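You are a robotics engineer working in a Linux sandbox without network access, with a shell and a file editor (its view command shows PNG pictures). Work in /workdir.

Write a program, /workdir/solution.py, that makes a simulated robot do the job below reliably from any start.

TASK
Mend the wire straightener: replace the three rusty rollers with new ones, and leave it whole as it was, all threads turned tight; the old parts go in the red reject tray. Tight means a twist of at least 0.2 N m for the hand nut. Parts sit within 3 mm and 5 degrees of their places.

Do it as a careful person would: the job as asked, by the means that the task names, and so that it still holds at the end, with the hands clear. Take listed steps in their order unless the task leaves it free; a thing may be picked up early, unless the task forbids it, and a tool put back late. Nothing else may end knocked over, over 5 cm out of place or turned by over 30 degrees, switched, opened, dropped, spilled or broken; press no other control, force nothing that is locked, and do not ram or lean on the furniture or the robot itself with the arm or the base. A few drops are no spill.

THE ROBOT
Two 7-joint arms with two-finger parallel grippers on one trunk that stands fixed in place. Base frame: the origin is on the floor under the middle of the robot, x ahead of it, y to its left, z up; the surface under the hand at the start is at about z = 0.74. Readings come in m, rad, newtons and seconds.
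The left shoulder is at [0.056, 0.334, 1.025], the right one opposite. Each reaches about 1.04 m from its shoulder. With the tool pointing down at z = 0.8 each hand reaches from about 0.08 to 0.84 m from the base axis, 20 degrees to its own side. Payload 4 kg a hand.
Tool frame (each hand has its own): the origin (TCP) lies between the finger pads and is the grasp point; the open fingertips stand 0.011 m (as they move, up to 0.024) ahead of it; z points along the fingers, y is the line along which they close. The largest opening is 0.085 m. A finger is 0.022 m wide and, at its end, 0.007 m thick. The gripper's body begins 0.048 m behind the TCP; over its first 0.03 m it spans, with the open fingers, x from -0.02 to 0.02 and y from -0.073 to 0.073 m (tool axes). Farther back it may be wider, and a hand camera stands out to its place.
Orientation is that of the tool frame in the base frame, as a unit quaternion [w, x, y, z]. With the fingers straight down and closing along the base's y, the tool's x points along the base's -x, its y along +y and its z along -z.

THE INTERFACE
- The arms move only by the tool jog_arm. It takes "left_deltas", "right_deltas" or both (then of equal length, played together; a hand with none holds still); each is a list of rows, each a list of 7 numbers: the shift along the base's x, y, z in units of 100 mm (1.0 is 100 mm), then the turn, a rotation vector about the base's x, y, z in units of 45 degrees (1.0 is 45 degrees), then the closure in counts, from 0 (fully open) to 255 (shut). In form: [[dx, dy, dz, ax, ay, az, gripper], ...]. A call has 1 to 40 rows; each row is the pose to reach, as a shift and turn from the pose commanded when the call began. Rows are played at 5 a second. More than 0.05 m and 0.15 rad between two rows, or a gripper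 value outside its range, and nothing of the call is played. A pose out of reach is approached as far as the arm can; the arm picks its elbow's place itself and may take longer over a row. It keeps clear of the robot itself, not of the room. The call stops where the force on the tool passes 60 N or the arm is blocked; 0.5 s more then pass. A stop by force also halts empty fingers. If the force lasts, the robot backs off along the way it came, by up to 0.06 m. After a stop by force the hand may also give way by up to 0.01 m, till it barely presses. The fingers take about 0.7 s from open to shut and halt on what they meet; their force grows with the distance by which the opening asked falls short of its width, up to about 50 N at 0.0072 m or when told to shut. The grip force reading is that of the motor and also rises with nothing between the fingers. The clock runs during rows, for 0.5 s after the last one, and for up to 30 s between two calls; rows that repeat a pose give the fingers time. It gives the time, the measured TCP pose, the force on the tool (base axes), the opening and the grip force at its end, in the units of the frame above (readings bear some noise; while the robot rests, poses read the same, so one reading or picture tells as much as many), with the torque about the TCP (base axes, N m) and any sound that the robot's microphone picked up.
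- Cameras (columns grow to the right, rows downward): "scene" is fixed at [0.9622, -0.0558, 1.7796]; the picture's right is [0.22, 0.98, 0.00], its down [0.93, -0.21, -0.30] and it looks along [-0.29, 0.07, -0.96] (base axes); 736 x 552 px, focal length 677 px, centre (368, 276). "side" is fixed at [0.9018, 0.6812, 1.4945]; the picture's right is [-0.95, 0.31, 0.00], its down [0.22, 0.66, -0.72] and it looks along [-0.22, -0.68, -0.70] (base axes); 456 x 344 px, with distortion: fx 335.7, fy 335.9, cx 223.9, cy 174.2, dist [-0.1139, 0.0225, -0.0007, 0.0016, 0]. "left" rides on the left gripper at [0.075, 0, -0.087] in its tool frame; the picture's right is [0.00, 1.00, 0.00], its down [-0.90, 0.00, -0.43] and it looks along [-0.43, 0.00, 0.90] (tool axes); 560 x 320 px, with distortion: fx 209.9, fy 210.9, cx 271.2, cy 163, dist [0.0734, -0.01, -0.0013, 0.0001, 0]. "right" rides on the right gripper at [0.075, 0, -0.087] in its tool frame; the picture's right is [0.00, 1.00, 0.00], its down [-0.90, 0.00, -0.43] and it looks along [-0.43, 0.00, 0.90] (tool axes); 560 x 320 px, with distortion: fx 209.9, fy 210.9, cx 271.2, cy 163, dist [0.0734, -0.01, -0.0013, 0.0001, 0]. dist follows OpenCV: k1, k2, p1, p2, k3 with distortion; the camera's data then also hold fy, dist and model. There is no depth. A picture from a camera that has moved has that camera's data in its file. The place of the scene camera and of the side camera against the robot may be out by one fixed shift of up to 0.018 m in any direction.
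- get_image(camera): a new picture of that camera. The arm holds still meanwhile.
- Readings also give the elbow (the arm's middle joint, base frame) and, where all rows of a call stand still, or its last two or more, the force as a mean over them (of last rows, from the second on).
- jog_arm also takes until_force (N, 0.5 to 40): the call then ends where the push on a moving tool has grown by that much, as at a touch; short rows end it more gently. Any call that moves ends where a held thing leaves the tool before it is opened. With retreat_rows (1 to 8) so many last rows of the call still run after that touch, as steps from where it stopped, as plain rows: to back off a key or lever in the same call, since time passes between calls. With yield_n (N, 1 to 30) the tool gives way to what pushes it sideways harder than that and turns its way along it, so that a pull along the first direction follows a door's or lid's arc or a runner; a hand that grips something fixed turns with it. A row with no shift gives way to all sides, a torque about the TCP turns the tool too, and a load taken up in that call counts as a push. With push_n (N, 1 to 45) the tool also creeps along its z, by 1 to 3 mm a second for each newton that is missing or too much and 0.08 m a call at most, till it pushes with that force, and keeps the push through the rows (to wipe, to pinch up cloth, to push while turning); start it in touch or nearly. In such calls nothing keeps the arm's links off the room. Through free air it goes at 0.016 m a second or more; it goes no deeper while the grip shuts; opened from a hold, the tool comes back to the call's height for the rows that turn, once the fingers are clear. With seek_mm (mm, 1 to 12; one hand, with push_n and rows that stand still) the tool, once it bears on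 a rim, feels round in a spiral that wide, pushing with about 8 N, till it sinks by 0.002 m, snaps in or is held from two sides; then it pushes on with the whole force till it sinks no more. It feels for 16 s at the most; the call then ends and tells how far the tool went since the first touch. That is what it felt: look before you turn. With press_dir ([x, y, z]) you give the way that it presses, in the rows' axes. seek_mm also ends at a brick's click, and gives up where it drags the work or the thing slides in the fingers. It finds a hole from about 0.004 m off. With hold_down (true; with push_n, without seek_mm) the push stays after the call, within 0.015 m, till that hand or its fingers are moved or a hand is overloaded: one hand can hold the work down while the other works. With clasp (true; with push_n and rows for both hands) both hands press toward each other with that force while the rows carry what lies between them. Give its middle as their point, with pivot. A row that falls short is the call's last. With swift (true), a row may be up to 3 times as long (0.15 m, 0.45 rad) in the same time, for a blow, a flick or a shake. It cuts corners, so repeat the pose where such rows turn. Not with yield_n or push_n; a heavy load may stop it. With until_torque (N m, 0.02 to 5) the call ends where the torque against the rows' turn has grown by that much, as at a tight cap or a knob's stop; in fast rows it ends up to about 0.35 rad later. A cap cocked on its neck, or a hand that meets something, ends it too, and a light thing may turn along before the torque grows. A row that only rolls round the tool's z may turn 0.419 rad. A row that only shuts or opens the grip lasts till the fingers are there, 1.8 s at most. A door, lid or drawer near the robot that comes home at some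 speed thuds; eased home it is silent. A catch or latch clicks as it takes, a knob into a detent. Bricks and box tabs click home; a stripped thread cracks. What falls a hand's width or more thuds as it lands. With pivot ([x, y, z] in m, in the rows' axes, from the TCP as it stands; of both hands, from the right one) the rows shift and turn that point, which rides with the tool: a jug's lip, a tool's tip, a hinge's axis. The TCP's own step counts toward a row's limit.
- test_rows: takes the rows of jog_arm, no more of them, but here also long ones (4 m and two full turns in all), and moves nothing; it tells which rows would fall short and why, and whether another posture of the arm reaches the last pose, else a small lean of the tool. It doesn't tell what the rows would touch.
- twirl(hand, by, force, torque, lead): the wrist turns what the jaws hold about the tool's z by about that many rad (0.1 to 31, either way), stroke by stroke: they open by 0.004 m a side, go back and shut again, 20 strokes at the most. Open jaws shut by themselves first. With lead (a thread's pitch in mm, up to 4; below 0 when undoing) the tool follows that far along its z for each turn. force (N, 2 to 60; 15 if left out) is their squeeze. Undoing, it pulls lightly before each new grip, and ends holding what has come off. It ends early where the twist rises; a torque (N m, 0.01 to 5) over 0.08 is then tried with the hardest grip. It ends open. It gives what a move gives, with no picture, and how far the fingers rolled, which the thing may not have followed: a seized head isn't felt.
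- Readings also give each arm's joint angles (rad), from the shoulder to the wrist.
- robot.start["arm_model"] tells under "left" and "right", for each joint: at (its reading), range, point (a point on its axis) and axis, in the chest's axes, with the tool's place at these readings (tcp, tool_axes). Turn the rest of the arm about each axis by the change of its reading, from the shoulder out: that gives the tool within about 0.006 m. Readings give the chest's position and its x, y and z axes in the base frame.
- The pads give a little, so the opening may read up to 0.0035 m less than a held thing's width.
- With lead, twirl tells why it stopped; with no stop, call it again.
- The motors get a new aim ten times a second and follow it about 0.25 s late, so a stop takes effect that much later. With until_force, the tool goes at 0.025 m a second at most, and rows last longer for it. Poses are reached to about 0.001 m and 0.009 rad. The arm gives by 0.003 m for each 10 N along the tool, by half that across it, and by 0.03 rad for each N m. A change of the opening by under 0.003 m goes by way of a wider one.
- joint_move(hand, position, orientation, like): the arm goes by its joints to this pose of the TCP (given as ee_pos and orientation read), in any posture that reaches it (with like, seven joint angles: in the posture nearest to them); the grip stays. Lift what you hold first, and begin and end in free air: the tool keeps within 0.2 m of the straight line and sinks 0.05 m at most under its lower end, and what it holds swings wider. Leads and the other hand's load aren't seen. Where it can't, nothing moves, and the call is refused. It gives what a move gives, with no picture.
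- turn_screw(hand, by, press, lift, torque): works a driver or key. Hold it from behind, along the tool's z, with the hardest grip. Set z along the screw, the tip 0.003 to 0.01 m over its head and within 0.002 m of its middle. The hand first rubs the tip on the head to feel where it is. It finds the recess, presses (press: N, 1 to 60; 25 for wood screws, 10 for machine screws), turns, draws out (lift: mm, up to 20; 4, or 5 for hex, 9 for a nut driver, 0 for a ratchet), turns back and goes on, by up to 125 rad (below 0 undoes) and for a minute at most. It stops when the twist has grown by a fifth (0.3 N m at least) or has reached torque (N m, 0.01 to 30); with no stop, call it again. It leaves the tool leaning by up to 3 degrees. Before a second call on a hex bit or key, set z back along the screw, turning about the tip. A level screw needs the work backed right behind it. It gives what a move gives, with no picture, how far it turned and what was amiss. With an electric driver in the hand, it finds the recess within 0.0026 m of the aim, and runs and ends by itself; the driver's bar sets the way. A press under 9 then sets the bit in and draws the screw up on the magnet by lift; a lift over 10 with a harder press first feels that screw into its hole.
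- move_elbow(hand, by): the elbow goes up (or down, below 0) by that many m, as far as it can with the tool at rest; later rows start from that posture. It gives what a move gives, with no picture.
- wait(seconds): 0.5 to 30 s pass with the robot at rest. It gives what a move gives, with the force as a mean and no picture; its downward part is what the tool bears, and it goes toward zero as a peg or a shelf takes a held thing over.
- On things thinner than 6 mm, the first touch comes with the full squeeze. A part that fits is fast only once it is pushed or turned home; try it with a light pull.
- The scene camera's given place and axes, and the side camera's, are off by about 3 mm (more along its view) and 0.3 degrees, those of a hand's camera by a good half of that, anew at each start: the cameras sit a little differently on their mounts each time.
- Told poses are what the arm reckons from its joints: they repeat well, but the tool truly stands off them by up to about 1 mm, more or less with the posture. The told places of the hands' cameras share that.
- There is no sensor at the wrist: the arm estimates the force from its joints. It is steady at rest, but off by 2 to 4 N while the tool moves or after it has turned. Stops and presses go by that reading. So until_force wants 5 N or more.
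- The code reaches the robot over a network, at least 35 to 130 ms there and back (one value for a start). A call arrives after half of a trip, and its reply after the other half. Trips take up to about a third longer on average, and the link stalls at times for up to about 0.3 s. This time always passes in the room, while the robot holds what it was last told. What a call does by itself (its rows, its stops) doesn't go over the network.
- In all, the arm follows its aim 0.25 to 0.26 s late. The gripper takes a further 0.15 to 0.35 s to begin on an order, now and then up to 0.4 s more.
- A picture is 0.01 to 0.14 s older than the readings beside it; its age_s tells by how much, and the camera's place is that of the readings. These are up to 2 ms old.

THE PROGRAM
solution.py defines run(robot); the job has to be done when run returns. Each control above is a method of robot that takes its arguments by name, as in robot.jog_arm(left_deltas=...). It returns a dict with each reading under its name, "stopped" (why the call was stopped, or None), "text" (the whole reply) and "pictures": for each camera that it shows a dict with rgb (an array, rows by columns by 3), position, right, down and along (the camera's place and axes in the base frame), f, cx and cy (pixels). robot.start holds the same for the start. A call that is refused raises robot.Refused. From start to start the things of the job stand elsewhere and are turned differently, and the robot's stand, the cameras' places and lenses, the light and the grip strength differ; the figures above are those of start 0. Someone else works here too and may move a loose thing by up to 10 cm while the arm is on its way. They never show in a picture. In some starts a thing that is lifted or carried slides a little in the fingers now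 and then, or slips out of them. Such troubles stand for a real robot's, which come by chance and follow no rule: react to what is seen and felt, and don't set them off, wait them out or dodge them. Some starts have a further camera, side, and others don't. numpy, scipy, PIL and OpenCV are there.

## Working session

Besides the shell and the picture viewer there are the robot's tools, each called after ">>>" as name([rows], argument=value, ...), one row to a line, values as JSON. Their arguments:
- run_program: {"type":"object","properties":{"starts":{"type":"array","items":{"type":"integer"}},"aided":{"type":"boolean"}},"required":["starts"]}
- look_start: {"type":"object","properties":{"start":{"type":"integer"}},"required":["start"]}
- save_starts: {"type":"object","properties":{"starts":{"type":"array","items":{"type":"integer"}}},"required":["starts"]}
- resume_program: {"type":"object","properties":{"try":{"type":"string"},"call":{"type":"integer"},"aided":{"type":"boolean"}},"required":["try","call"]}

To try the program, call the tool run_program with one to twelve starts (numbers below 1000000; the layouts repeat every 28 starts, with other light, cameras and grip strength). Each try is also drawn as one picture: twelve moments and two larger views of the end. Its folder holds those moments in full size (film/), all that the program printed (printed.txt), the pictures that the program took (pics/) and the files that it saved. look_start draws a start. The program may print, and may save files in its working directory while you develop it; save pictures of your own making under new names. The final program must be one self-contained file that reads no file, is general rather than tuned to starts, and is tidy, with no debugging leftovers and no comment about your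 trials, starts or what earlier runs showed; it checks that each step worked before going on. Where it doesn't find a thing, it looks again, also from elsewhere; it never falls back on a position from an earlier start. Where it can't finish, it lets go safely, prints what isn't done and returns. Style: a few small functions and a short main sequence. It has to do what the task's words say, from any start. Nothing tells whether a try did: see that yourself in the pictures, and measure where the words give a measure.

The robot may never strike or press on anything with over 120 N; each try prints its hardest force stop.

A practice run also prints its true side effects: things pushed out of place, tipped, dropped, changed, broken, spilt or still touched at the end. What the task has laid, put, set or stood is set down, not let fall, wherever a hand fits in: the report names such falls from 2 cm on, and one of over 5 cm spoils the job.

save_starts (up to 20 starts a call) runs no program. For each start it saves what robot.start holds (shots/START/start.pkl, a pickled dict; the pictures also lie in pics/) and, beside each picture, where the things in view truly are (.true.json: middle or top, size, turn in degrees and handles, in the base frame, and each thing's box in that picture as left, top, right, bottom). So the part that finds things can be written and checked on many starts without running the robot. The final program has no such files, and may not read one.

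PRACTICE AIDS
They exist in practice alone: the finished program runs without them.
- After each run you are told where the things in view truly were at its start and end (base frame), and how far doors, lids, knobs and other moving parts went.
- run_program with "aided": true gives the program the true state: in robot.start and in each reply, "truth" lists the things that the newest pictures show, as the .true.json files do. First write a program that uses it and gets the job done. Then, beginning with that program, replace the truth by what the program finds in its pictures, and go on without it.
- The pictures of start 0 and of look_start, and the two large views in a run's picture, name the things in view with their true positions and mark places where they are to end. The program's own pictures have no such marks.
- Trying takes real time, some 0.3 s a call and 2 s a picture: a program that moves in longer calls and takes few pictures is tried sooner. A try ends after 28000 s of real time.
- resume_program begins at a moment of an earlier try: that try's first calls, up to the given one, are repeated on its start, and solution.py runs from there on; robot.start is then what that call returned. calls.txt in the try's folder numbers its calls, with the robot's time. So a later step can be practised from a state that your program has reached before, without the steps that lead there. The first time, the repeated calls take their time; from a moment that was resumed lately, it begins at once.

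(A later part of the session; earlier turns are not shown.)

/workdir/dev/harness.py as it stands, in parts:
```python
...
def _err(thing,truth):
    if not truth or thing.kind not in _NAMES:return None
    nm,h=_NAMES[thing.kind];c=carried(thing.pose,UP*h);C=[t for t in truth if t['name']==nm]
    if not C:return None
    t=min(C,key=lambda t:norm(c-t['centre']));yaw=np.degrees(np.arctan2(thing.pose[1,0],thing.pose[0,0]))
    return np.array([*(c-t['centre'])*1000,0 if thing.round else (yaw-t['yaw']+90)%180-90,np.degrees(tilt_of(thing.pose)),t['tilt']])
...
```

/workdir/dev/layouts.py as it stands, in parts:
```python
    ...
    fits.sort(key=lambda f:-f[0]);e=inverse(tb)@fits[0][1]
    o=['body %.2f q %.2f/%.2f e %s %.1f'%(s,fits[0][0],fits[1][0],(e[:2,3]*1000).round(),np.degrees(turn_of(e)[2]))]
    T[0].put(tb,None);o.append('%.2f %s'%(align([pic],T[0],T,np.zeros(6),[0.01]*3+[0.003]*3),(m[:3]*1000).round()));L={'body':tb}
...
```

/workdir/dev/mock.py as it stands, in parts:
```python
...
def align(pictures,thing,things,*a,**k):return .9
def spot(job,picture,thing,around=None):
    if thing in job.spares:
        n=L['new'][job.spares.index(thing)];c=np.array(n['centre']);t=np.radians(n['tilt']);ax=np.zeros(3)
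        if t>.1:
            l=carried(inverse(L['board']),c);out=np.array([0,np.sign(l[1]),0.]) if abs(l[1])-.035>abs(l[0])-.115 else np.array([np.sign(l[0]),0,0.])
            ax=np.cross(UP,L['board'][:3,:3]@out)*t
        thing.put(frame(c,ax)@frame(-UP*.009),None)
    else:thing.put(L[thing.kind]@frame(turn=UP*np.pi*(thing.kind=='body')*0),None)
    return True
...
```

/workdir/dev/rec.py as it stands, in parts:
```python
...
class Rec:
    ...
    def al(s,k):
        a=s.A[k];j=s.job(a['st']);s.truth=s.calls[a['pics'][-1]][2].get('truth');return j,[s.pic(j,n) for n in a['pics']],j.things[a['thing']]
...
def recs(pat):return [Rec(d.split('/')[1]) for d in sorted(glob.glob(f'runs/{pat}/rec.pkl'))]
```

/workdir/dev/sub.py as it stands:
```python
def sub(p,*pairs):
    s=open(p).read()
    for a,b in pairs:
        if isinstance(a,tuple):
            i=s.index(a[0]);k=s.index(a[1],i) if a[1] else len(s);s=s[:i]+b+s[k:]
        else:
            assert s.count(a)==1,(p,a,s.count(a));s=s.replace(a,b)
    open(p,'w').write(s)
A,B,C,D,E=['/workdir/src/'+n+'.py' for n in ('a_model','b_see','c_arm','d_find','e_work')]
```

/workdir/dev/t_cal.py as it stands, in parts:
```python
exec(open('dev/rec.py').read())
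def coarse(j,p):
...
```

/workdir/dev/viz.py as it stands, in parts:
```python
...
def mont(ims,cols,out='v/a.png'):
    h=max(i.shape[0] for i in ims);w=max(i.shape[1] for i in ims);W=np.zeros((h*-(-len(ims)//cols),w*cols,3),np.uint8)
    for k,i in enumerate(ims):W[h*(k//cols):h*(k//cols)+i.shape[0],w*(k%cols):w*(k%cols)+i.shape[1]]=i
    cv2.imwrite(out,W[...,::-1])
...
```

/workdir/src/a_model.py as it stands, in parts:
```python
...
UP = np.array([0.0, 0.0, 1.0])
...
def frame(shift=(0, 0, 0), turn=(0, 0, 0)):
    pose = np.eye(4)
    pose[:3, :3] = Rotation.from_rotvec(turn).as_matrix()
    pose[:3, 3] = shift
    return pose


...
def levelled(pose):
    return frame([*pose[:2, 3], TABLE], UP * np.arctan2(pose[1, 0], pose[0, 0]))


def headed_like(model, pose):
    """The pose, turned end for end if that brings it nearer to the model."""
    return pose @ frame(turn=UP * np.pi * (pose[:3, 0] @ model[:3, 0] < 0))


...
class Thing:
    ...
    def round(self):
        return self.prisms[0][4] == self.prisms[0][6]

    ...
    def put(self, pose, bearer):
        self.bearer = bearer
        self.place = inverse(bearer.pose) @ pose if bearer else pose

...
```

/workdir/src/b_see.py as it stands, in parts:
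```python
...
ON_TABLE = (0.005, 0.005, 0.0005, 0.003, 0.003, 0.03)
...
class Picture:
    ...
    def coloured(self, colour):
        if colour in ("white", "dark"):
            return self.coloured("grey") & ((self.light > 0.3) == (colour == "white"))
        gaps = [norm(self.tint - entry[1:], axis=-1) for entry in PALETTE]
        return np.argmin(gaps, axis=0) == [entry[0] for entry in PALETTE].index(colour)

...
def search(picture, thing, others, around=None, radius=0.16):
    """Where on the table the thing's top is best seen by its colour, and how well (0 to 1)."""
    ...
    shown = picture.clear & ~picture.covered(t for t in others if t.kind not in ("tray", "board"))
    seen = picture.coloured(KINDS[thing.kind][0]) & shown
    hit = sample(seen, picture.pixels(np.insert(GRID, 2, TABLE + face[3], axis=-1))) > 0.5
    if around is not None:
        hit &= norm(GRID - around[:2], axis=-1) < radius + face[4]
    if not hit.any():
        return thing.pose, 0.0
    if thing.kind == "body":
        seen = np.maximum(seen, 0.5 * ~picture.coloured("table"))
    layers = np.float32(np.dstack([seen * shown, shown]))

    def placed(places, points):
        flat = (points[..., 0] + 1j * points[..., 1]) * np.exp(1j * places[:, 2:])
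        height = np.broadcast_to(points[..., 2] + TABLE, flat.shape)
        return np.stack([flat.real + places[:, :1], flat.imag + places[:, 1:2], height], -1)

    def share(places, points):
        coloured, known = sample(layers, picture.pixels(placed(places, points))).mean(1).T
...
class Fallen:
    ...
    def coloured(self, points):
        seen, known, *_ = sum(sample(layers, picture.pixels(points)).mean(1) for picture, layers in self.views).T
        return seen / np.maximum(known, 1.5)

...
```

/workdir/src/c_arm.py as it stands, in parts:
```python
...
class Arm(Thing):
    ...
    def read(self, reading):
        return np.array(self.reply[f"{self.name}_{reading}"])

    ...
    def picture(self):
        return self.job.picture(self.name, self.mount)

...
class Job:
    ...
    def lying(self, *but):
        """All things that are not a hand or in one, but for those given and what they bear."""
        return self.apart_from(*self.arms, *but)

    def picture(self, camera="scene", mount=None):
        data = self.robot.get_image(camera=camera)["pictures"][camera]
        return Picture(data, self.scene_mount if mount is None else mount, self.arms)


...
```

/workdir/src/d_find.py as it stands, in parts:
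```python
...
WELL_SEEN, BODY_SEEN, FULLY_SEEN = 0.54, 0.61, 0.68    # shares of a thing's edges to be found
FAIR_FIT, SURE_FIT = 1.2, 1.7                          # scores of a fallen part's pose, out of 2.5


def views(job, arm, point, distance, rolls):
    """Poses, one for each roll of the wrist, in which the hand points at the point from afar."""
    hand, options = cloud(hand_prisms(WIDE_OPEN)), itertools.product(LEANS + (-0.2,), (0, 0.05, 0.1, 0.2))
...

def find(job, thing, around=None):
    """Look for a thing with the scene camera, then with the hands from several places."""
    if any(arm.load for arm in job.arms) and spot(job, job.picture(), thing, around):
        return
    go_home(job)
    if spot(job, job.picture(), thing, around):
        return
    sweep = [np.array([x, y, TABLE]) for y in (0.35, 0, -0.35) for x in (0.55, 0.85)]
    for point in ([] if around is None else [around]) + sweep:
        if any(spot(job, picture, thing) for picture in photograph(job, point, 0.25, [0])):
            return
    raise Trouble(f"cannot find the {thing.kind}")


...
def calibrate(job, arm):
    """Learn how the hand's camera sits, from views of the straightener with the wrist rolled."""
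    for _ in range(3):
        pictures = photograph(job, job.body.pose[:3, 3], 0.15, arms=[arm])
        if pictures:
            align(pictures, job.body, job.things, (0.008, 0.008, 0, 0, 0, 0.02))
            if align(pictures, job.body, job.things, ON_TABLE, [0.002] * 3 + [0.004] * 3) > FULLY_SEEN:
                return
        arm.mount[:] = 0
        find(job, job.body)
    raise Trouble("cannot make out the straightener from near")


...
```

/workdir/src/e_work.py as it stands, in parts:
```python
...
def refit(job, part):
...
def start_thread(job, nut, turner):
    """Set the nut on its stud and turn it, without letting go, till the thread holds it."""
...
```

```bash
cd /workdir && sed -n 5,13p runs/015_start61/log.txt | cut -c1-170; cat > t.py <<'E'
exec(open('dev/sub.py').read())
sub(D,(('def spot(job','def find(job'),'''def best_fit(job, picture, thing, guesses):
    """Fit a thing on the table from several guesses (x, y, turn), and keep the best result."""
    start, fits = levelled(thing.pose), []
    for x, y, turn in guesses:
        thing.put(start @ frame([x, y, 0], UP * turn), None)
        fits.append((align([picture], thing, job.things, ON_TABLE), thing.pose))
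    thing.put(max(fits, key=lambda fit: fit[0])[1], None)


def spot(job, picture, thing, around=None):
    """Search one picture for a thing that lies on the table, and note its pose if it is there."""
    pose, share = search(picture, thing, job.lying(thing), around)
    if share < (0.75 if thing.round else 0.55):
        return False
    thing.put(pose if thing is job.sheet else headed_like(thing.pose, pose), None)
    if thing is job.body:
        best_fit(job, picture, thing, itertools.product((0, -0.016, 0.016), [0], (0, np.pi)))
        best_fit(job, picture, thing, LOOK_ALIKES)
    elif thing is not job.sheet:
        align([picture], thing, job.things, ON_TABLE)
    return True


'''),
("""            align(pictures, job.body, job.things, (0.008, 0.008, 0, 0, 0, 0.02))
""","""            best_fit(job, pictures[1], job.body, itertools.product(*[(0, -0.013, 0.013)] * 2, [0]))
            job.body.put(levelled(job.body.pose), None)
"""),
("""out of 2.5
""","""out of 2.5

# Shifts and turns of the straightener that lay its rollers on one another.
LOOK_ALIKES = [(0.031 * k, 0, np.pi * k) for k in range(-2, 3)]
"""))
E
python3 t.py; ls dev; cat dev/common.py | head -40
```

```text
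5 t11 r11 S find<survey<<module> PIC
    align#0 spot<spot<find body q0.46 moved [-2.4  0.7 -0.1] [0.  0.  0.5] err [38.  69.2  0.4 -0.9  0.   0. ] cpu 0.5
    align#1 spot<spot<find body q0.53 moved [-12.2  -1.9  -0.2] [-0.1  0.   1.2] err [45.4 81.8  0.3 -0.2  0.1  0. ] cpu 0.5
    align#2 spot<spot<find body q0.59 moved [-0.4  1.  -0.1] [ 0. -0.  1.] err [28.3 56.3  0.4 -0.4  0.   0. ] cpu 0.5
    align#3 spot<spot<find body q0.45 moved [-6.8 -0.7 -0.1] [-0.1  0.   0.8] err [32.8 62.   0.4 -0.6  0.1  0. ] cpu 0.5
    align#4 spot<spot<find body q0.41 moved [-0.5  0.6  0. ] [0.  0.  0.3] err [49.5 85.4  0.5 -1.1  0.   0. ] cpu 0.5
    align#5 spot<spot<find body q0.55 moved [ 5.4 -1.4  0. ] [-0.1 -0.   0.8] err [46.  81.8  0.5 -0.6  0.1  0. ] cpu 0.5
    spot body True [682.3  57.3 739.9] err [28.3 56.3  0.4 -0.4  0.   0. ]
6 t11 r23 S find<survey<<module> PIC
al.sh
build.py
bundle.py
calls.sh
common.py
e1.py
e2.py
e3.py
f.sh
harness.py
layouts.pkl
layouts.py
lib0.py
lib1.py
mock.py
mockall.sh
mont.py
qs.py
rec.py
sub.py
t_cal.py
t_fallen.py
viz.py
x_thread.py
import pickle,glob,time,json,sys
for f in ('src/a_model.py','src/b_see.py','dev/viz.py'):exec(compile(open(f).read(),f,'exec'))
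class Arm:pass
np.set_printoptions(precision=2,suppress=True,linewidth=200)
def assembly(pose):
    b=Thing('body',pose);mm=lambda *a:frame(np.array(a)/1000)
    return [b]+[Thing('roller',mm(x,y,24),b) for x,y in PINS]+[Thing('long bar',mm(0,20,42),b),Thing('short bar',mm(0,-20,42),b),Thing('guard',mm(0,0,55),b)]+[Thing('nut',mm(x,0,60),b) for x in STUDS]
def truebody(r):
    b=[t for t in r['truth'] if t['name']=='straightener body'][0];n=[t['centre'] for t in r['truth'] if t['name']=='hand nut']
    return frame([*b['centre'][:2],TABLE],UP*np.radians(b['yaw']))
```

```bash
cd /workdir && cat > t.py <<'E'
exec(open('dev/rec.py').read())
R=Rec('015_start61');j,p,t=R.al(0);p=p[0]
im=np.uint8(p.data['rgb']);cols={'table':(0,90,0),'grey':(160,160,160),'blue':(0,0,255),'wood':(160,100,40),'floor':(90,90,40),'brass':(220,200,80),'yellow':(255,255,0),'rust':(255,120,0),'red':(255,0,0)}
m=np.zeros_like(im)
for c,v in cols.items():m[p.coloured(c)]=v
up=lambda a:cv2.resize(a[120:420,200:600],None,fx=2,fy=2,interpolation=cv2.INTER_NEAREST)
mont([up(im),up(m)],2)
for r in range(6):
    P,s=search(p,t,j.lying(t));t.put(P,None);print(s,_err(t,R.truth))
E
python3 t.py
```

```text
0.5904127 [39.85 70.78  0.5  -1.41  0.    0.  ]
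0.75519747 [-4.42  8.51  0.5  -0.39  0.    0.  ]
0.7549438 [-4.63  8.43  0.5  -0.35  0.    0.  ]
0.6487308 [-28.59 -26.07   0.5   -1.13   0.     0.  ]
0.6774099 [ 8.14 26.57  0.5  -0.25  0.    0.  ]
0.7553411 [-4.44  8.51  0.5  -0.32  0.    0.  ]
```

View /workdir/v/a.png

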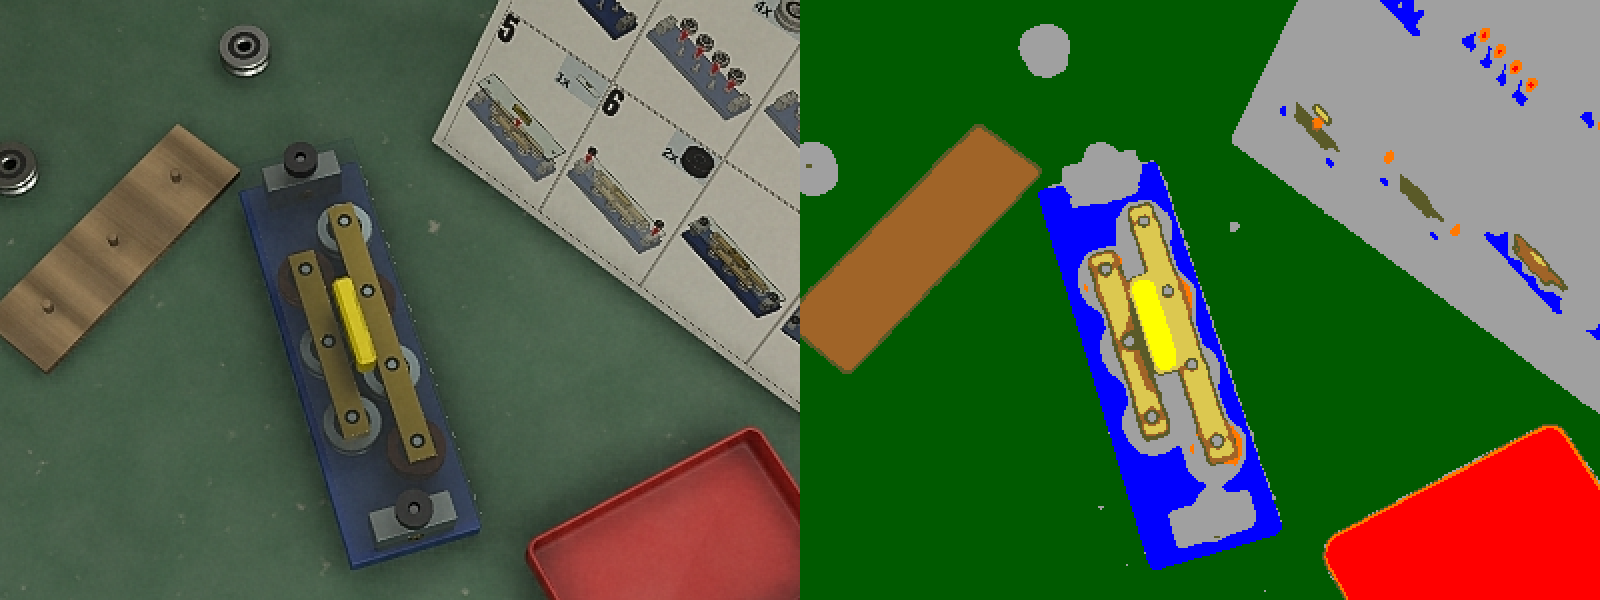

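```bash
cd /workdir && cat > t.py <<'E'
exec(open('dev/sub.py').read())
sub(B,('''        seen = np.maximum(seen, 0.5 * ~picture.coloured("table"))
''','''        hit = cv2.morphologyEx(np.uint8(hit), cv2.MORPH_CLOSE, np.ones((19, 19))) > 0
        seen = np.maximum(seen, 0.5 * ~picture.coloured("table"))
'''))
E
python3 t.py; cat > dev/t_search.py <<'E'
exec(open('dev/rec.py').read())
for R in recs(sys.argv[1]):
    j,p,t=R.al(0);p=p[0];o=[]
    for r in range(8):
        P,s=search(p,t,j.lying(t));t.put(P,None);o.append((s,*_err(t,R.truth)[:2]))
    o=np.array(o);print(R.name,'body %.2f'%o[:,0].min(),np.ptp(o[:,1:],axis=0).round(),end=' ')
    j.body.put(R.A[[k for k,a in enumerate(R.A) if a['who'].startswith('calib')][0]]['st']['things'][2][1],None)
    for t in (j.sheet,j.tray,j.board):
        o=[]
        for r in range(8):
            P,s=search(p,t,j.lying(t));t.put(P,None);o.append((s,*P[:2,3]*1000))
        o=np.array(o);print(t.kind,'%.2f-%.2f'%(o[:,0].min(),o[:,0].max()),np.ptp(o[:,1:],axis=0).round(),end=' ')
    print(flush=True)
E
(python3 dev/t_search.py '015_*' > v/c1.txt & python3 dev/t_search.py '013_*' > v/c2.txt; wait); cat v/c1.txt v/c2.txt
```

```text
015_start56 body 0.70 [5. 1.] sheet 0.93-0.93 [1. 3.] tray 1.00-1.00 [5. 3.] board 0.98-0.98 [1. 0.] 
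015_start61 body 0.75 [0. 0.] sheet 0.93-0.93 [1. 1.] tray 1.00-1.00 [7. 3.] board 0.99-0.99 [6. 0.] 
015_start68 body 0.74 [0. 0.] sheet 0.95-0.95 [0. 1.] tray 1.00-1.00 [6. 5.] board 0.96-0.97 [1. 0.] 
015_start71 body 0.74 [0. 0.] sheet 0.93-0.93 [1. 3.] tray 1.00-1.00 [5. 2.] board 1.00-1.00 [6. 1.] 
015_start73 body 0.69 [2. 2.] sheet 0.94-0.94 [1. 0.] tray 1.00-1.00 [4. 6.] board 0.89-0.89 [0. 0.] 
015_start75 body 0.76 [0. 0.] sheet 0.92-0.92 [1. 1.] tray 1.00-1.00 [3. 3.] board 0.95-0.95 [0. 0.] 
015_start76 body 0.77 [1. 0.] sheet 0.90-0.90 [2. 0.] tray 1.00-1.00 [6. 3.] board 0.99-0.99 [1. 0.] 
015_start77 body 0.72 [0. 0.] sheet 0.91-0.91 [0. 0.] tray 1.00-1.00 [3. 4.] board 0.87-0.87 [2. 1.] 
013_start0 body 0.75 [0. 0.] sheet 0.93-0.93 [1. 0.] tray 1.00-1.00 [6. 4.] board 0.97-0.97 [0. 0.] 
013_start1 body 0.72 [0. 0.] sheet 0.91-0.91 [1. 0.] tray 1.00-1.00 [4. 4.] board 0.96-0.96 [5. 0.] 
013_start14 body 0.63 [ 3. 23.] sheet 0.94-0.94 [1. 1.] tray 1.00-1.00 [2. 4.] board 0.88-0.88 [0. 0.] 
013_start16 body 0.74 [0. 0.] sheet 0.93-0.93 [0. 1.] tray 1.00-1.00 [5. 2.] board 0.95-0.96 [7. 1.] 
013_start2 body 0.73 [2. 0.] sheet 0.91-0.91 [1. 5.] tray 1.00-1.00 [4. 3.] board 0.87-0.88 [0. 0.] 
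013_start20 body 0.77 [0. 0.] sheet 0.92-0.92 [1. 0.] tray 1.00-1.00 [3. 4.] board 0.96-0.96 [0. 0.] 
013_start22 body 0.76 [0. 1.] sheet 0.89-0.89 [1. 3.] tray 1.00-1.00 [4. 3.] board 1.00-1.00 [2. 0.] 
013_start4 body 0.77 [1. 3.] sheet 0.89-0.89 [0. 0.] tray 1.00-1.00 [5. 3.] board 0.97-0.97 [0. 0.] 
```

```bash
cd /workdir && grep -c "slide_on<start_thread.* nut" runs/015_*/log.txt; grep -c "slide_on<refit.* roller" runs/015_*/log.txt; grep -n "seek_mm" runs/015_*/log.txt runs/013_*/log.txt | cut -c1-220; grep -n "    spot" runs/015_*/log.txt runs/013_*/log.txt | awk -F: '$2>62' | grep -v "start71\|013_start20\|013_start0\|start61" | cut -c1-200
```

```text
runs/015_start56/log.txt:2
runs/015_start61/log.txt:2
runs/015_start68/log.txt:2
runs/015_start71/log.txt:0
runs/015_start73/log.txt:2
runs/015_start75/log.txt:2
runs/015_start76/log.txt:3
runs/015_start77/log.txt:3
runs/015_start56/log.txt:3
runs/015_start61/log.txt:3
runs/015_start68/log.txt:3
runs/015_start71/log.txt:0
runs/015_start73/log.txt:3
runs/015_start75/log.txt:3
runs/015_start76/log.txt:3
runs/015_start77/log.txt:4
runs/015_start77/log.txt:364:283 t686 r1285 R slide_on<refit<swap_rollers n2 {'push_n': 8, 'seek_mm': 3, 'press_dir': [0, 0, -1]} [569.  -11.3 791.9] w44.1 F [-1.1  0.6 -1.7] Tz -0.21 STOP stopped in row 2 (right hand): 
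runs/013_start2/log.txt:386:308 t753 r1710 L slide_on<refit<swap_rollers n2 {'push_n': 8, 'seek_mm': 3, 'press_dir': [0, 0, -1]} [645.9 163.7 796.5] w43.3 F [-1.1 -1.1  0.5] Tz -0.01 STOP stopped in row 2 (left hand): it
runs/015_start76/log.txt:87:    spot roller False [596.3 264.5 740. ] err [-0.7  0.5 -0.   0.   0.   0. ]
runs/015_start76/log.txt:179:    spot roller False [596.3 264.5 740. ] err [-0.7  0.5 -0.   0.   0.   0. ]
runs/013_start16/log.txt:324:    spot short bar True [ 765.1 -100.   740. ] err [ 6.1 31.   0.  -1.7  0.   0. ]
runs/013_start16/log.txt:357:    spot short bar True [ 760.4 -129.3  740. ] err [ 1.4  1.7  0.  -0.2  0.   0. ]
runs/013_start22/log.txt:307:    spot nut False [500.  -60.3 740.1] err [-1.  -1.3  0.1  0.   0.   0. ]
```

```bash
cd /workdir && sed -n 354,376p runs/015_start77/log.txt | cut -c1-260; echo; for s in 76 77; do grep -n "start_thread" runs/015_start$s/log.txt | grep -v "reach_for\|seize" | cut -c1-190; echo; done; sed -n 378,396p runs/013_start2/log.txt | cut -c1-260
```

```text
275 t658 r1227 R seize<take<refit n7 {'until_force': 15} [ 898.  -320.8  765. ] w53.1 F [1.1 0.8 0.7] Tz 0.02 
276 t660 r1229 R grip<seize<take n1  [ 898.2 -321.   766.1] w44.1 F [1.4 1.3 0.5] Tz -0.03 
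277 t661 r1230 R rise<seize<take n3  [ 897.8 -320.9  785.4] w44.1 F [ 0.9  2.  -2.8] Tz -0.35 
278 t666 r1237 R travel<carry_over<refit n15  [568.8 -11.2 840.9] w44.1 F [ 2.4  0.9 -2.1] Tz -0.13 
279 t666 r1238 R slide_on<refit<swap_rollers PIC
    align#60 slide_on<refit<swap_rollers roller q0.91 moved [-1.1 -0.5  0.1] [0.1 5.1 0. ] err [-0.6 -0.5 -0.9  0.   5.4  0. ] cpu 0.1
    align#61 look<slide_on<refit body q0.85 moved [-0.6 -0.  -0.6] [-0.1  0.1 -0. ] err [ 0.3 -0.1 -0.1 -0.5  0.1  0. ] cpu 0.4
280 t667 r1241 R settle<slide_on<refit n1  [569.4 -10.6 823.5] w44.1 F [ 0.6  1.  -3.2] Tz -0.14 
281 t670 r1246 R rise<lower<slide_on n13 {'until_force': 8} [568.6 -10.9 795.8] w44.1 F [1.  0.6 1.9] Tz -0.03 STOP stopped in row 12 (right hand): the force on the tool changed by as much as was asked; the commanded pose now 
282 t672 r1249 R rise<lower<slide_on n4 {'until_force': 8} [568.8 -10.8 795.6] w44.1 F [-0.3 -0.2 -0.6] Tz -0.14 STOP stopped in row 3 (right hand): the force on the tool changed by as much as was asked; the commanded pose now l
283 t686 r1285 R slide_on<refit<swap_rollers n2 {'push_n': 8, 'seek_mm': 3, 'press_dir': [0, 0, -1]} [569.  -11.3 791.9] w44.1 F [-1.1  0.6 -1.7] Tz -0.21 STOP stopped in row 2 (right hand): it sank and bears again, or is held from two sides; the commanded pos
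284 t687 r1288 R rise<slide_on<refit n4  [568.9 -11.1 840. ] w44.1 F [-0.4 -0.2 -2.3] Tz -0.12 
285 t693 r1295 R travel<carry_over<refit n28  [580.1 -23.  839. ] w44.1 F [ 1.6  2.  -2.3] Tz 0.24 
286 t693 r1296 R slide_on<refit<swap_rollers PIC
    align#62 slide_on<refit<swap_rollers roller q0.89 moved [0.1 0.5 1. ] [-0.  -1.3  0. ] err [ 0.1  0.  -0.2  0.   1.3  2. ] cpu 0.1
    align#63 look<slide_on<refit body q0.85 moved [ 0.6 -0.  -0.4] [ 0.   0.1 -0. ] err [ 0.1  0.5  0.1 -0.5  0.1  0. ] cpu 0.3
287 t695 r1298 R settle<slide_on<refit n1  [580.2 -21.  822.4] w44.1 F [ 2.8  1.6 -2.3] Tz 0.22 
288 t698 r1302 R rise<lower<slide_on n13 {'until_force': 8} [580.1 -21.3 789.8] w44.1 F [-2.9 -1.7  4. ] Tz 0.16 
289 t700 r1305 R grip<let_go<refit n1  [580.1 -21.3 789.9] w53.1 F [-1.2 -0.3 -0.4] Tz 0.07 
290 t702 r1306 R rise<let_go<refit n4  [579.6 -21.4 835.9] w53.1 F [-2.  -0.8  0.9] Tz -0.23 
291 t703 r1307 R grip<let_go<refit n1  [579.5 -21.4 835.9] w85.2 F [-2.1 -1.   0.8] Tz -0.27 
292 t703 r1308 R let_go<refit<swap_rollers PIC
    align#64 look<let_go<refit body q0.88 moved [ 0.1  0.3 -0.3] [-0.   0.1 -0.1] err [-0.2  0.4  0.2 -0.6  0.1  0. ] cpu 0.4

421:321 t694 r1277 L travel<start_thread<screw_on n7  [696.1 196.8 857.8] w25.2 F [ 1.3  1.1 -0.1] Tz 0.00 
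422:322 t694 r1278 L slide_on<start_thread<screw_on PIC
423:    align#75 slide_on<start_thread<screw_on nut q0.91 moved [-0.3 -0.3 -0. ] [ 0.  -0.9 -0. ] err [-0.3 -0.4  0.2  0.   1.   0. ] cpu 0.0
424:    align#76 look<slide_on<start_thread body q0.74 moved [ 0.1 -0.8 -0.3] [ 0.2 -0.2 -0.2] err [-1.7 -1.3  0.2 -0.5  0.2  0. ] cpu 0.5
425:323 t695 r1281 L settle<slide_on<start_thread n1  [697.4 196.7 842. ] w25.2 F [ 0.2 -0.5 -1.3] Tz -0.08 
426:324 t696 r1282 L settle<slide_on<start_thread n1  [696.5 196.8 840.2] w25.2 F [2.  1.4 0.2] Tz -0.09 
428:326 t699 r1293 L turn<start_thread<screw_on n4  [697.5 197.4 833.4] w25.2 F [-0.2  2.7  1.5] Tz 0.12 
429:327 t700 r1296 L rise<comes_off<start_thread n1  [697.5 197.3 833.4] w25.2 F [ 2.3  2.8 -6.1] Tz 0.12 
430:328 t700 r1300 L comes_off<start_thread<screw_on n1  [697.5 197.3 833.4] w25.2 F [1.4 3.4 1.2] Tz 0.12 
489:383 t830 r1598 R travel<start_thread<screw_on n6  [683.5 -93.7 857.1] w26.4 F [ 0.6  0.  -1.1] Tz -0.09 
490:384 t830 r1599 R slide_on<start_thread<screw_on PIC
491:    align#80 slide_on<start_thread<screw_on nut q0.80 moved [-1.2 -0.3 -0.6] [-0.  -0.5 -0. ] err [-0.5 -0.3 -1.5  0.   0.6  0. ] cpu 0.1
492:    align#81 look<slide_on<start_thread body q0.65 moved [-1.   0.5 -0.4] [0.2 0.1 0.4] err [-0.9 -0.3  0.1 -0.1  0.3  0. ] cpu 0.6
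493:385 t832 r1603 R settle<slide_on<start_thread n1  [686.6 -92.1 841.1] w26.4 F [ 0.3  0.5 -2. ] Tz 0.02 
494:386 t832 r1604 R settle<slide_on<start_thread n1  [687.2 -91.3 841.8] w26.4 F [ 0.4  0.7 -1.4] Tz 0.08 
496:388 t836 r1618 R turn<start_thread<screw_on n4  [686.9 -92.8 835.7] w26.4 F [-0.6 -0.6  0.5] Tz 0.01 
497:389 t836 r1620 R rise<comes_off<start_thread n1  [686.8 -92.9 840.7] w26.4 F [-0.6 -0.3 -0.3] Tz -0.23 
498:390 t837 r1622 R rise<comes_off<start_thread n1  [686.4 -93.  847.7] w26.4 F [ 0.5 -0.3 -0.7] Tz -0.06 
499:391 t838 r1623 R rise<comes_off<start_thread n1  [686.9 -92.6 853.2] w26.4 F [ 0.7 -0.9 -0.2] Tz 0.01 
500:392 t841 r1629 R travel<start_thread<screw_on n11  [686.2 -92.3 857.8] w26.4 F [ 0.3 -0.8 -0.2] Tz 0.06 
501:393 t841 r1630 R slide_on<start_thread<screw_on PIC
502:    align#82 slide_on<start_thread<screw_on nut q0.84 moved [-0.6  0.3 -0.3] [-0.  -0.1 -0. ] err [-0.1  0.1 -0.5  0.   0.2  0. ] cpu 0.1
503:    align#83 look<slide_on<start_thread body q0.65 moved [-0.1  0.1 -0.1] [ 0.2  0.1 -0.1] err [-0.7 -0.3  0.4 -0.2  0.2  0. ] cpu 0.5
504:394 t842 r1633 R settle<slide_on<start_thread n1  [687.  -91.8 842.3] w26.4 F [-0.9 -0.9  0. ] Tz 0.08 
506:396 t845 r1649 R turn<start_thread<screw_on n4  [686.  -92.8 832.5] w26.4 F [ 0.2 -0.4  0.7] Tz -0.24 
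507:397 t846 r1653 R rise<comes_off<start_thread n1  [685.9 -92.8 832.6] w26.4 F [ 4.2  1.1 -8.2] Tz -0.19 
508:398 t847 r1656 R comes_off<start_thread<screw_on n1  [685.9 -92.8 832.5] w26.4 F [ 0.7  0.4 -0.8] Tz -0.13 

450:345 t811 r1453 R travel<start_thread<screw_on n8  [ 673.8 -232.3  858.6] w25.2 F [ 0.6  0.5 -0.1] Tz 0.13 
451:346 t811 r1454 R slide_on<start_thread<screw_on PIC
452:    align#82 slide_on<start_thread<screw_on nut q0.92 moved [-0.6 -0.4  0. ] [0.  0.2 0. ] err [ 0.5 -0.7 -0.6  0.   0.1  1. ] cpu 0.1
453:    align#83 look<slide_on<start_thread body q0.71 moved [-0.8 -0.1  0. ] [ 0.2 -0.1  0.1] err [ 0.4  0.2  0.5 -0.3  0.2  0. ] cpu 0.5
454:347 t812 r1456 R settle<slide_on<start_thread n1  [ 674.6 -232.3  843.2] w25.2 F [0.2 0.1 2.4] Tz -0.03 
457:350 t817 r1470 R turn<start_thread<screw_on n4  [ 673.7 -233.1  833.8] w24.9 F [-0.3 -3.5 -2. ] Tz -0.02 
458:351 t818 r1473 R rise<comes_off<start_thread n1  [ 673.7 -233.1  833.9] w24.9 F [  0.9  -3.3 -12.1] Tz -0.08 
459:352 t819 r1475 R comes_off<start_thread<screw_on n1  [ 673.7 -233.1  833.9] w24.9 F [-1.8 -3.5 -4.2] Tz -0.10 
518:407 t952 r1820 L travel<start_thread<screw_on n6  [576.   39.9 858.6] w24.9 F [-0.1 -0.4 -0.2] Tz 0.03 
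519:408 t952 r1821 L slide_on<start_thread<screw_on PIC
520:    align#87 slide_on<start_thread<screw_on nut q0.92 moved [-0.4  1.   0.3] [-0.1  0.2  0. ] err [-0.6  1.8 -0.4  0.   0.3  1. ] cpu 0.1
521:    align#88 look<slide_on<start_thread body q0.72 moved [ 1.8 -0.9 -0.3] [ 0.2 -0.   0.2] err [ 0.5  2.8  0.2 -0.1  0.2  0. ] cpu 0.6
522:409 t954 r1823 L settle<slide_on<start_thread n1  [575.   41.7 840.3] w24.9 F [0.2 0.6 1.1] Tz 0.06 
523:410 t954 r1824 L settle<slide_on<start_thread n1  [576.6  40.9 842.7] w24.9 F [ 0.5 -0.8  0. ] Tz 0.03 
525:412 t958 r1834 L turn<start_thread<screw_on n4  [575.4  42.5 836.1] w24.9 F [ 1.  -0.9  2.3] Tz 0.25 
526:413 t959 r1836 L rise<comes_off<start_thread n1  [575.2  42.6 841.3] w24.9 F [ 3.   2.4 -0.9] Tz 0.14 
527:414 t960 r1837 L rise<comes_off<start_thread n1  [575.4  42.4 848. ] w24.9 F [ 1.7  3.4 -1.1] Tz -0.01 
528:415 t960 r1839 L rise<comes_off<start_thread n1  [575.2  42.5 853.7] w24.9 F [ 1.5  2.9 -0.2] Tz 0.10 
529:416 t963 r1842 L travel<start_thread<screw_on n12  [575.9  41.6 861. ] w24.9 F [-0.4  1.2 -1.5] Tz 0.04 
530:417 t963 r1843 L slide_on<start_thread<screw_on PIC
531:    align#89 slide_on<start_thread<screw_on nut q0.94 moved [-0.7  0.2  1.2] [-0.   0.7  0. ] err [-0.9  2.8 -0.5  0.   0.5  0. ] cpu 0.1
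532:    align#90 look<slide_on<start_thread body q0.74 moved [-0.1  0.3 -0.5] [ 0.3 -0.  -0.1] err [ 0.3  2.6 -0.  -0.3  0.3  0. ] cpu 0.6
533:418 t965 r1845 L settle<slide_on<start_thread n1  [576.2  41.1 843.5] w24.9 F [-0.2  1.4 -0.4] Tz 0.03 
534:419 t966 r1846 L settle<slide_on<start_thread n1  [575.9  41.4 840.6] w24.9 F [-0.2  1.  -0.4] Tz 0.11 
536:421 t969 r1856 L turn<start_thread<screw_on n4  [576.4  41.5 832.9] w24.9 F [ 3.3 -1.4 -0.6] Tz 0.17 
537:422 t970 r1859 L rise<comes_off<start_thread n1  [576.4  41.5 832.9] w24.9 F [  5.7  -5.2 -11.8] Tz 0.04 
538:423 t971 r1862 L comes_off<start_thread<screw_on n1  [576.4  41.5 832.9] w24.9 F [ 3.6 -3.  -2. ] Tz 0.12 

302 t734 r1650 L travel<carry_over<refit n12  [646.1 162.7 843.8] w43.7 F [ 0.1 -1.2 -1.5] Tz 0.20 
303 t734 r1651 L slide_on<refit<swap_rollers PIC
    align#57 slide_on<refit<swap_rollers roller q0.94 moved [-1.7 -0.1 -0.6] [-0.   4.8  0. ] err [-0.5 -0.   1.2  0.   4.9  1. ] cpu 0.1
    align#58 look<slide_on<refit body q0.86 moved [-0.5 -0.1  0.4] [-0.   0.2 -0.1] err [-0.1 -1.5  0.9 -0.1  0.2  0. ] cpu 0.3
304 t736 r1654 L settle<slide_on<refit n1  [646.1 162.3 826.6] w43.7 F [-2.4  0.  -1.8] Tz 0.49 
305 t737 r1655 L settle<slide_on<refit n1  [645.8 164.4 827.4] w43.7 F [-1.6 -0.7 -0.7] Tz 0.40 
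306 t740 r1663 L rise<lower<slide_on n13 {'until_force': 8} [645.6 163.9 801.8] w43.7 F [2.2 0.4 0.1] Tz -0.15 STOP stopped in row 12 (left hand): the force on the tool changed by as much as was asked; the commanded pose now l
307 t741 r1668 L rise<lower<slide_on n4 {'until_force': 8} [645.6 164.  801.6] w43.7 F [-0.3  0.9  1.9] Tz -0.18 STOP stopped in row 3 (left hand): the force on the tool changed by as much as was asked; the commanded pose now li
308 t753 r1710 L slide_on<refit<swap_rollers n2 {'push_n': 8, 'seek_mm': 3, 'press_dir': [0, 0, -1]} [645.9 163.7 796.5] w43.3 F [-1.1 -1.1  0.5] Tz -0.01 STOP stopped in row 2 (left hand): it sank and bears again, or is held from two sides; the commanded pose
309 t755 r1713 L rise<slide_on<refit n4  [645.6 164.3 843.4] w43.3 F [-0.6 -0.3 -4. ] Tz 0.00 
310 t758 r1719 L travel<carry_over<refit n13  [643.7 155.  843. ] w43.3 F [-2.6 -2.3 -1.7] Tz -0.07 
311 t758 r1720 L slide_on<refit<swap_rollers PIC
    align#59 slide_on<refit<swap_rollers roller q0.91 moved [-1.3 -0.3  0.3] [ 0.   2.8 -0. ] err [-1.1 -0.7  0.3  0.   2.7  1. ] cpu 0.1
    align#60 look<slide_on<refit body q0.85 moved [ 0.3  0.3 -0.1] [0.1 0.2 0. ] err [-0.4 -1.3  0.4 -0.1  0.2  0. ] cpu 0.4
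312 t760 r1722 L settle<slide_on<refit n1  [642.7 156.4 826.5] w43.3 F [-0.9 -2.1 -1.7] Tz 0.05 
313 t763 r1729 L rise<lower<slide_on n13 {'until_force': 8} [643.1 155.8 793. ] w43.3 F [-1.2 -0.7 -1. ] Tz 0.11 STOP stopped in row 13 (left hand): the force on the tool changed by as much as was asked; the commanded pose now l
314 t764 r1731 L grip<let_go<refit n1  [643.1 155.8 793.1] w52.4 F [-0.4  0.1 -1.7] Tz -0.02 
315 t766 r1733 L rise<let_go<refit n4  [643.  155.8 843.2] w52.4 F [ 0.5 -1.4 -2.1] Tz 0.08 
316 t767 r1734 L grip<let_go<refit n1  [642.7 156.1 843.2] w85.1 F [ 0.4 -0.7 -2.2] Tz 0.06 
```

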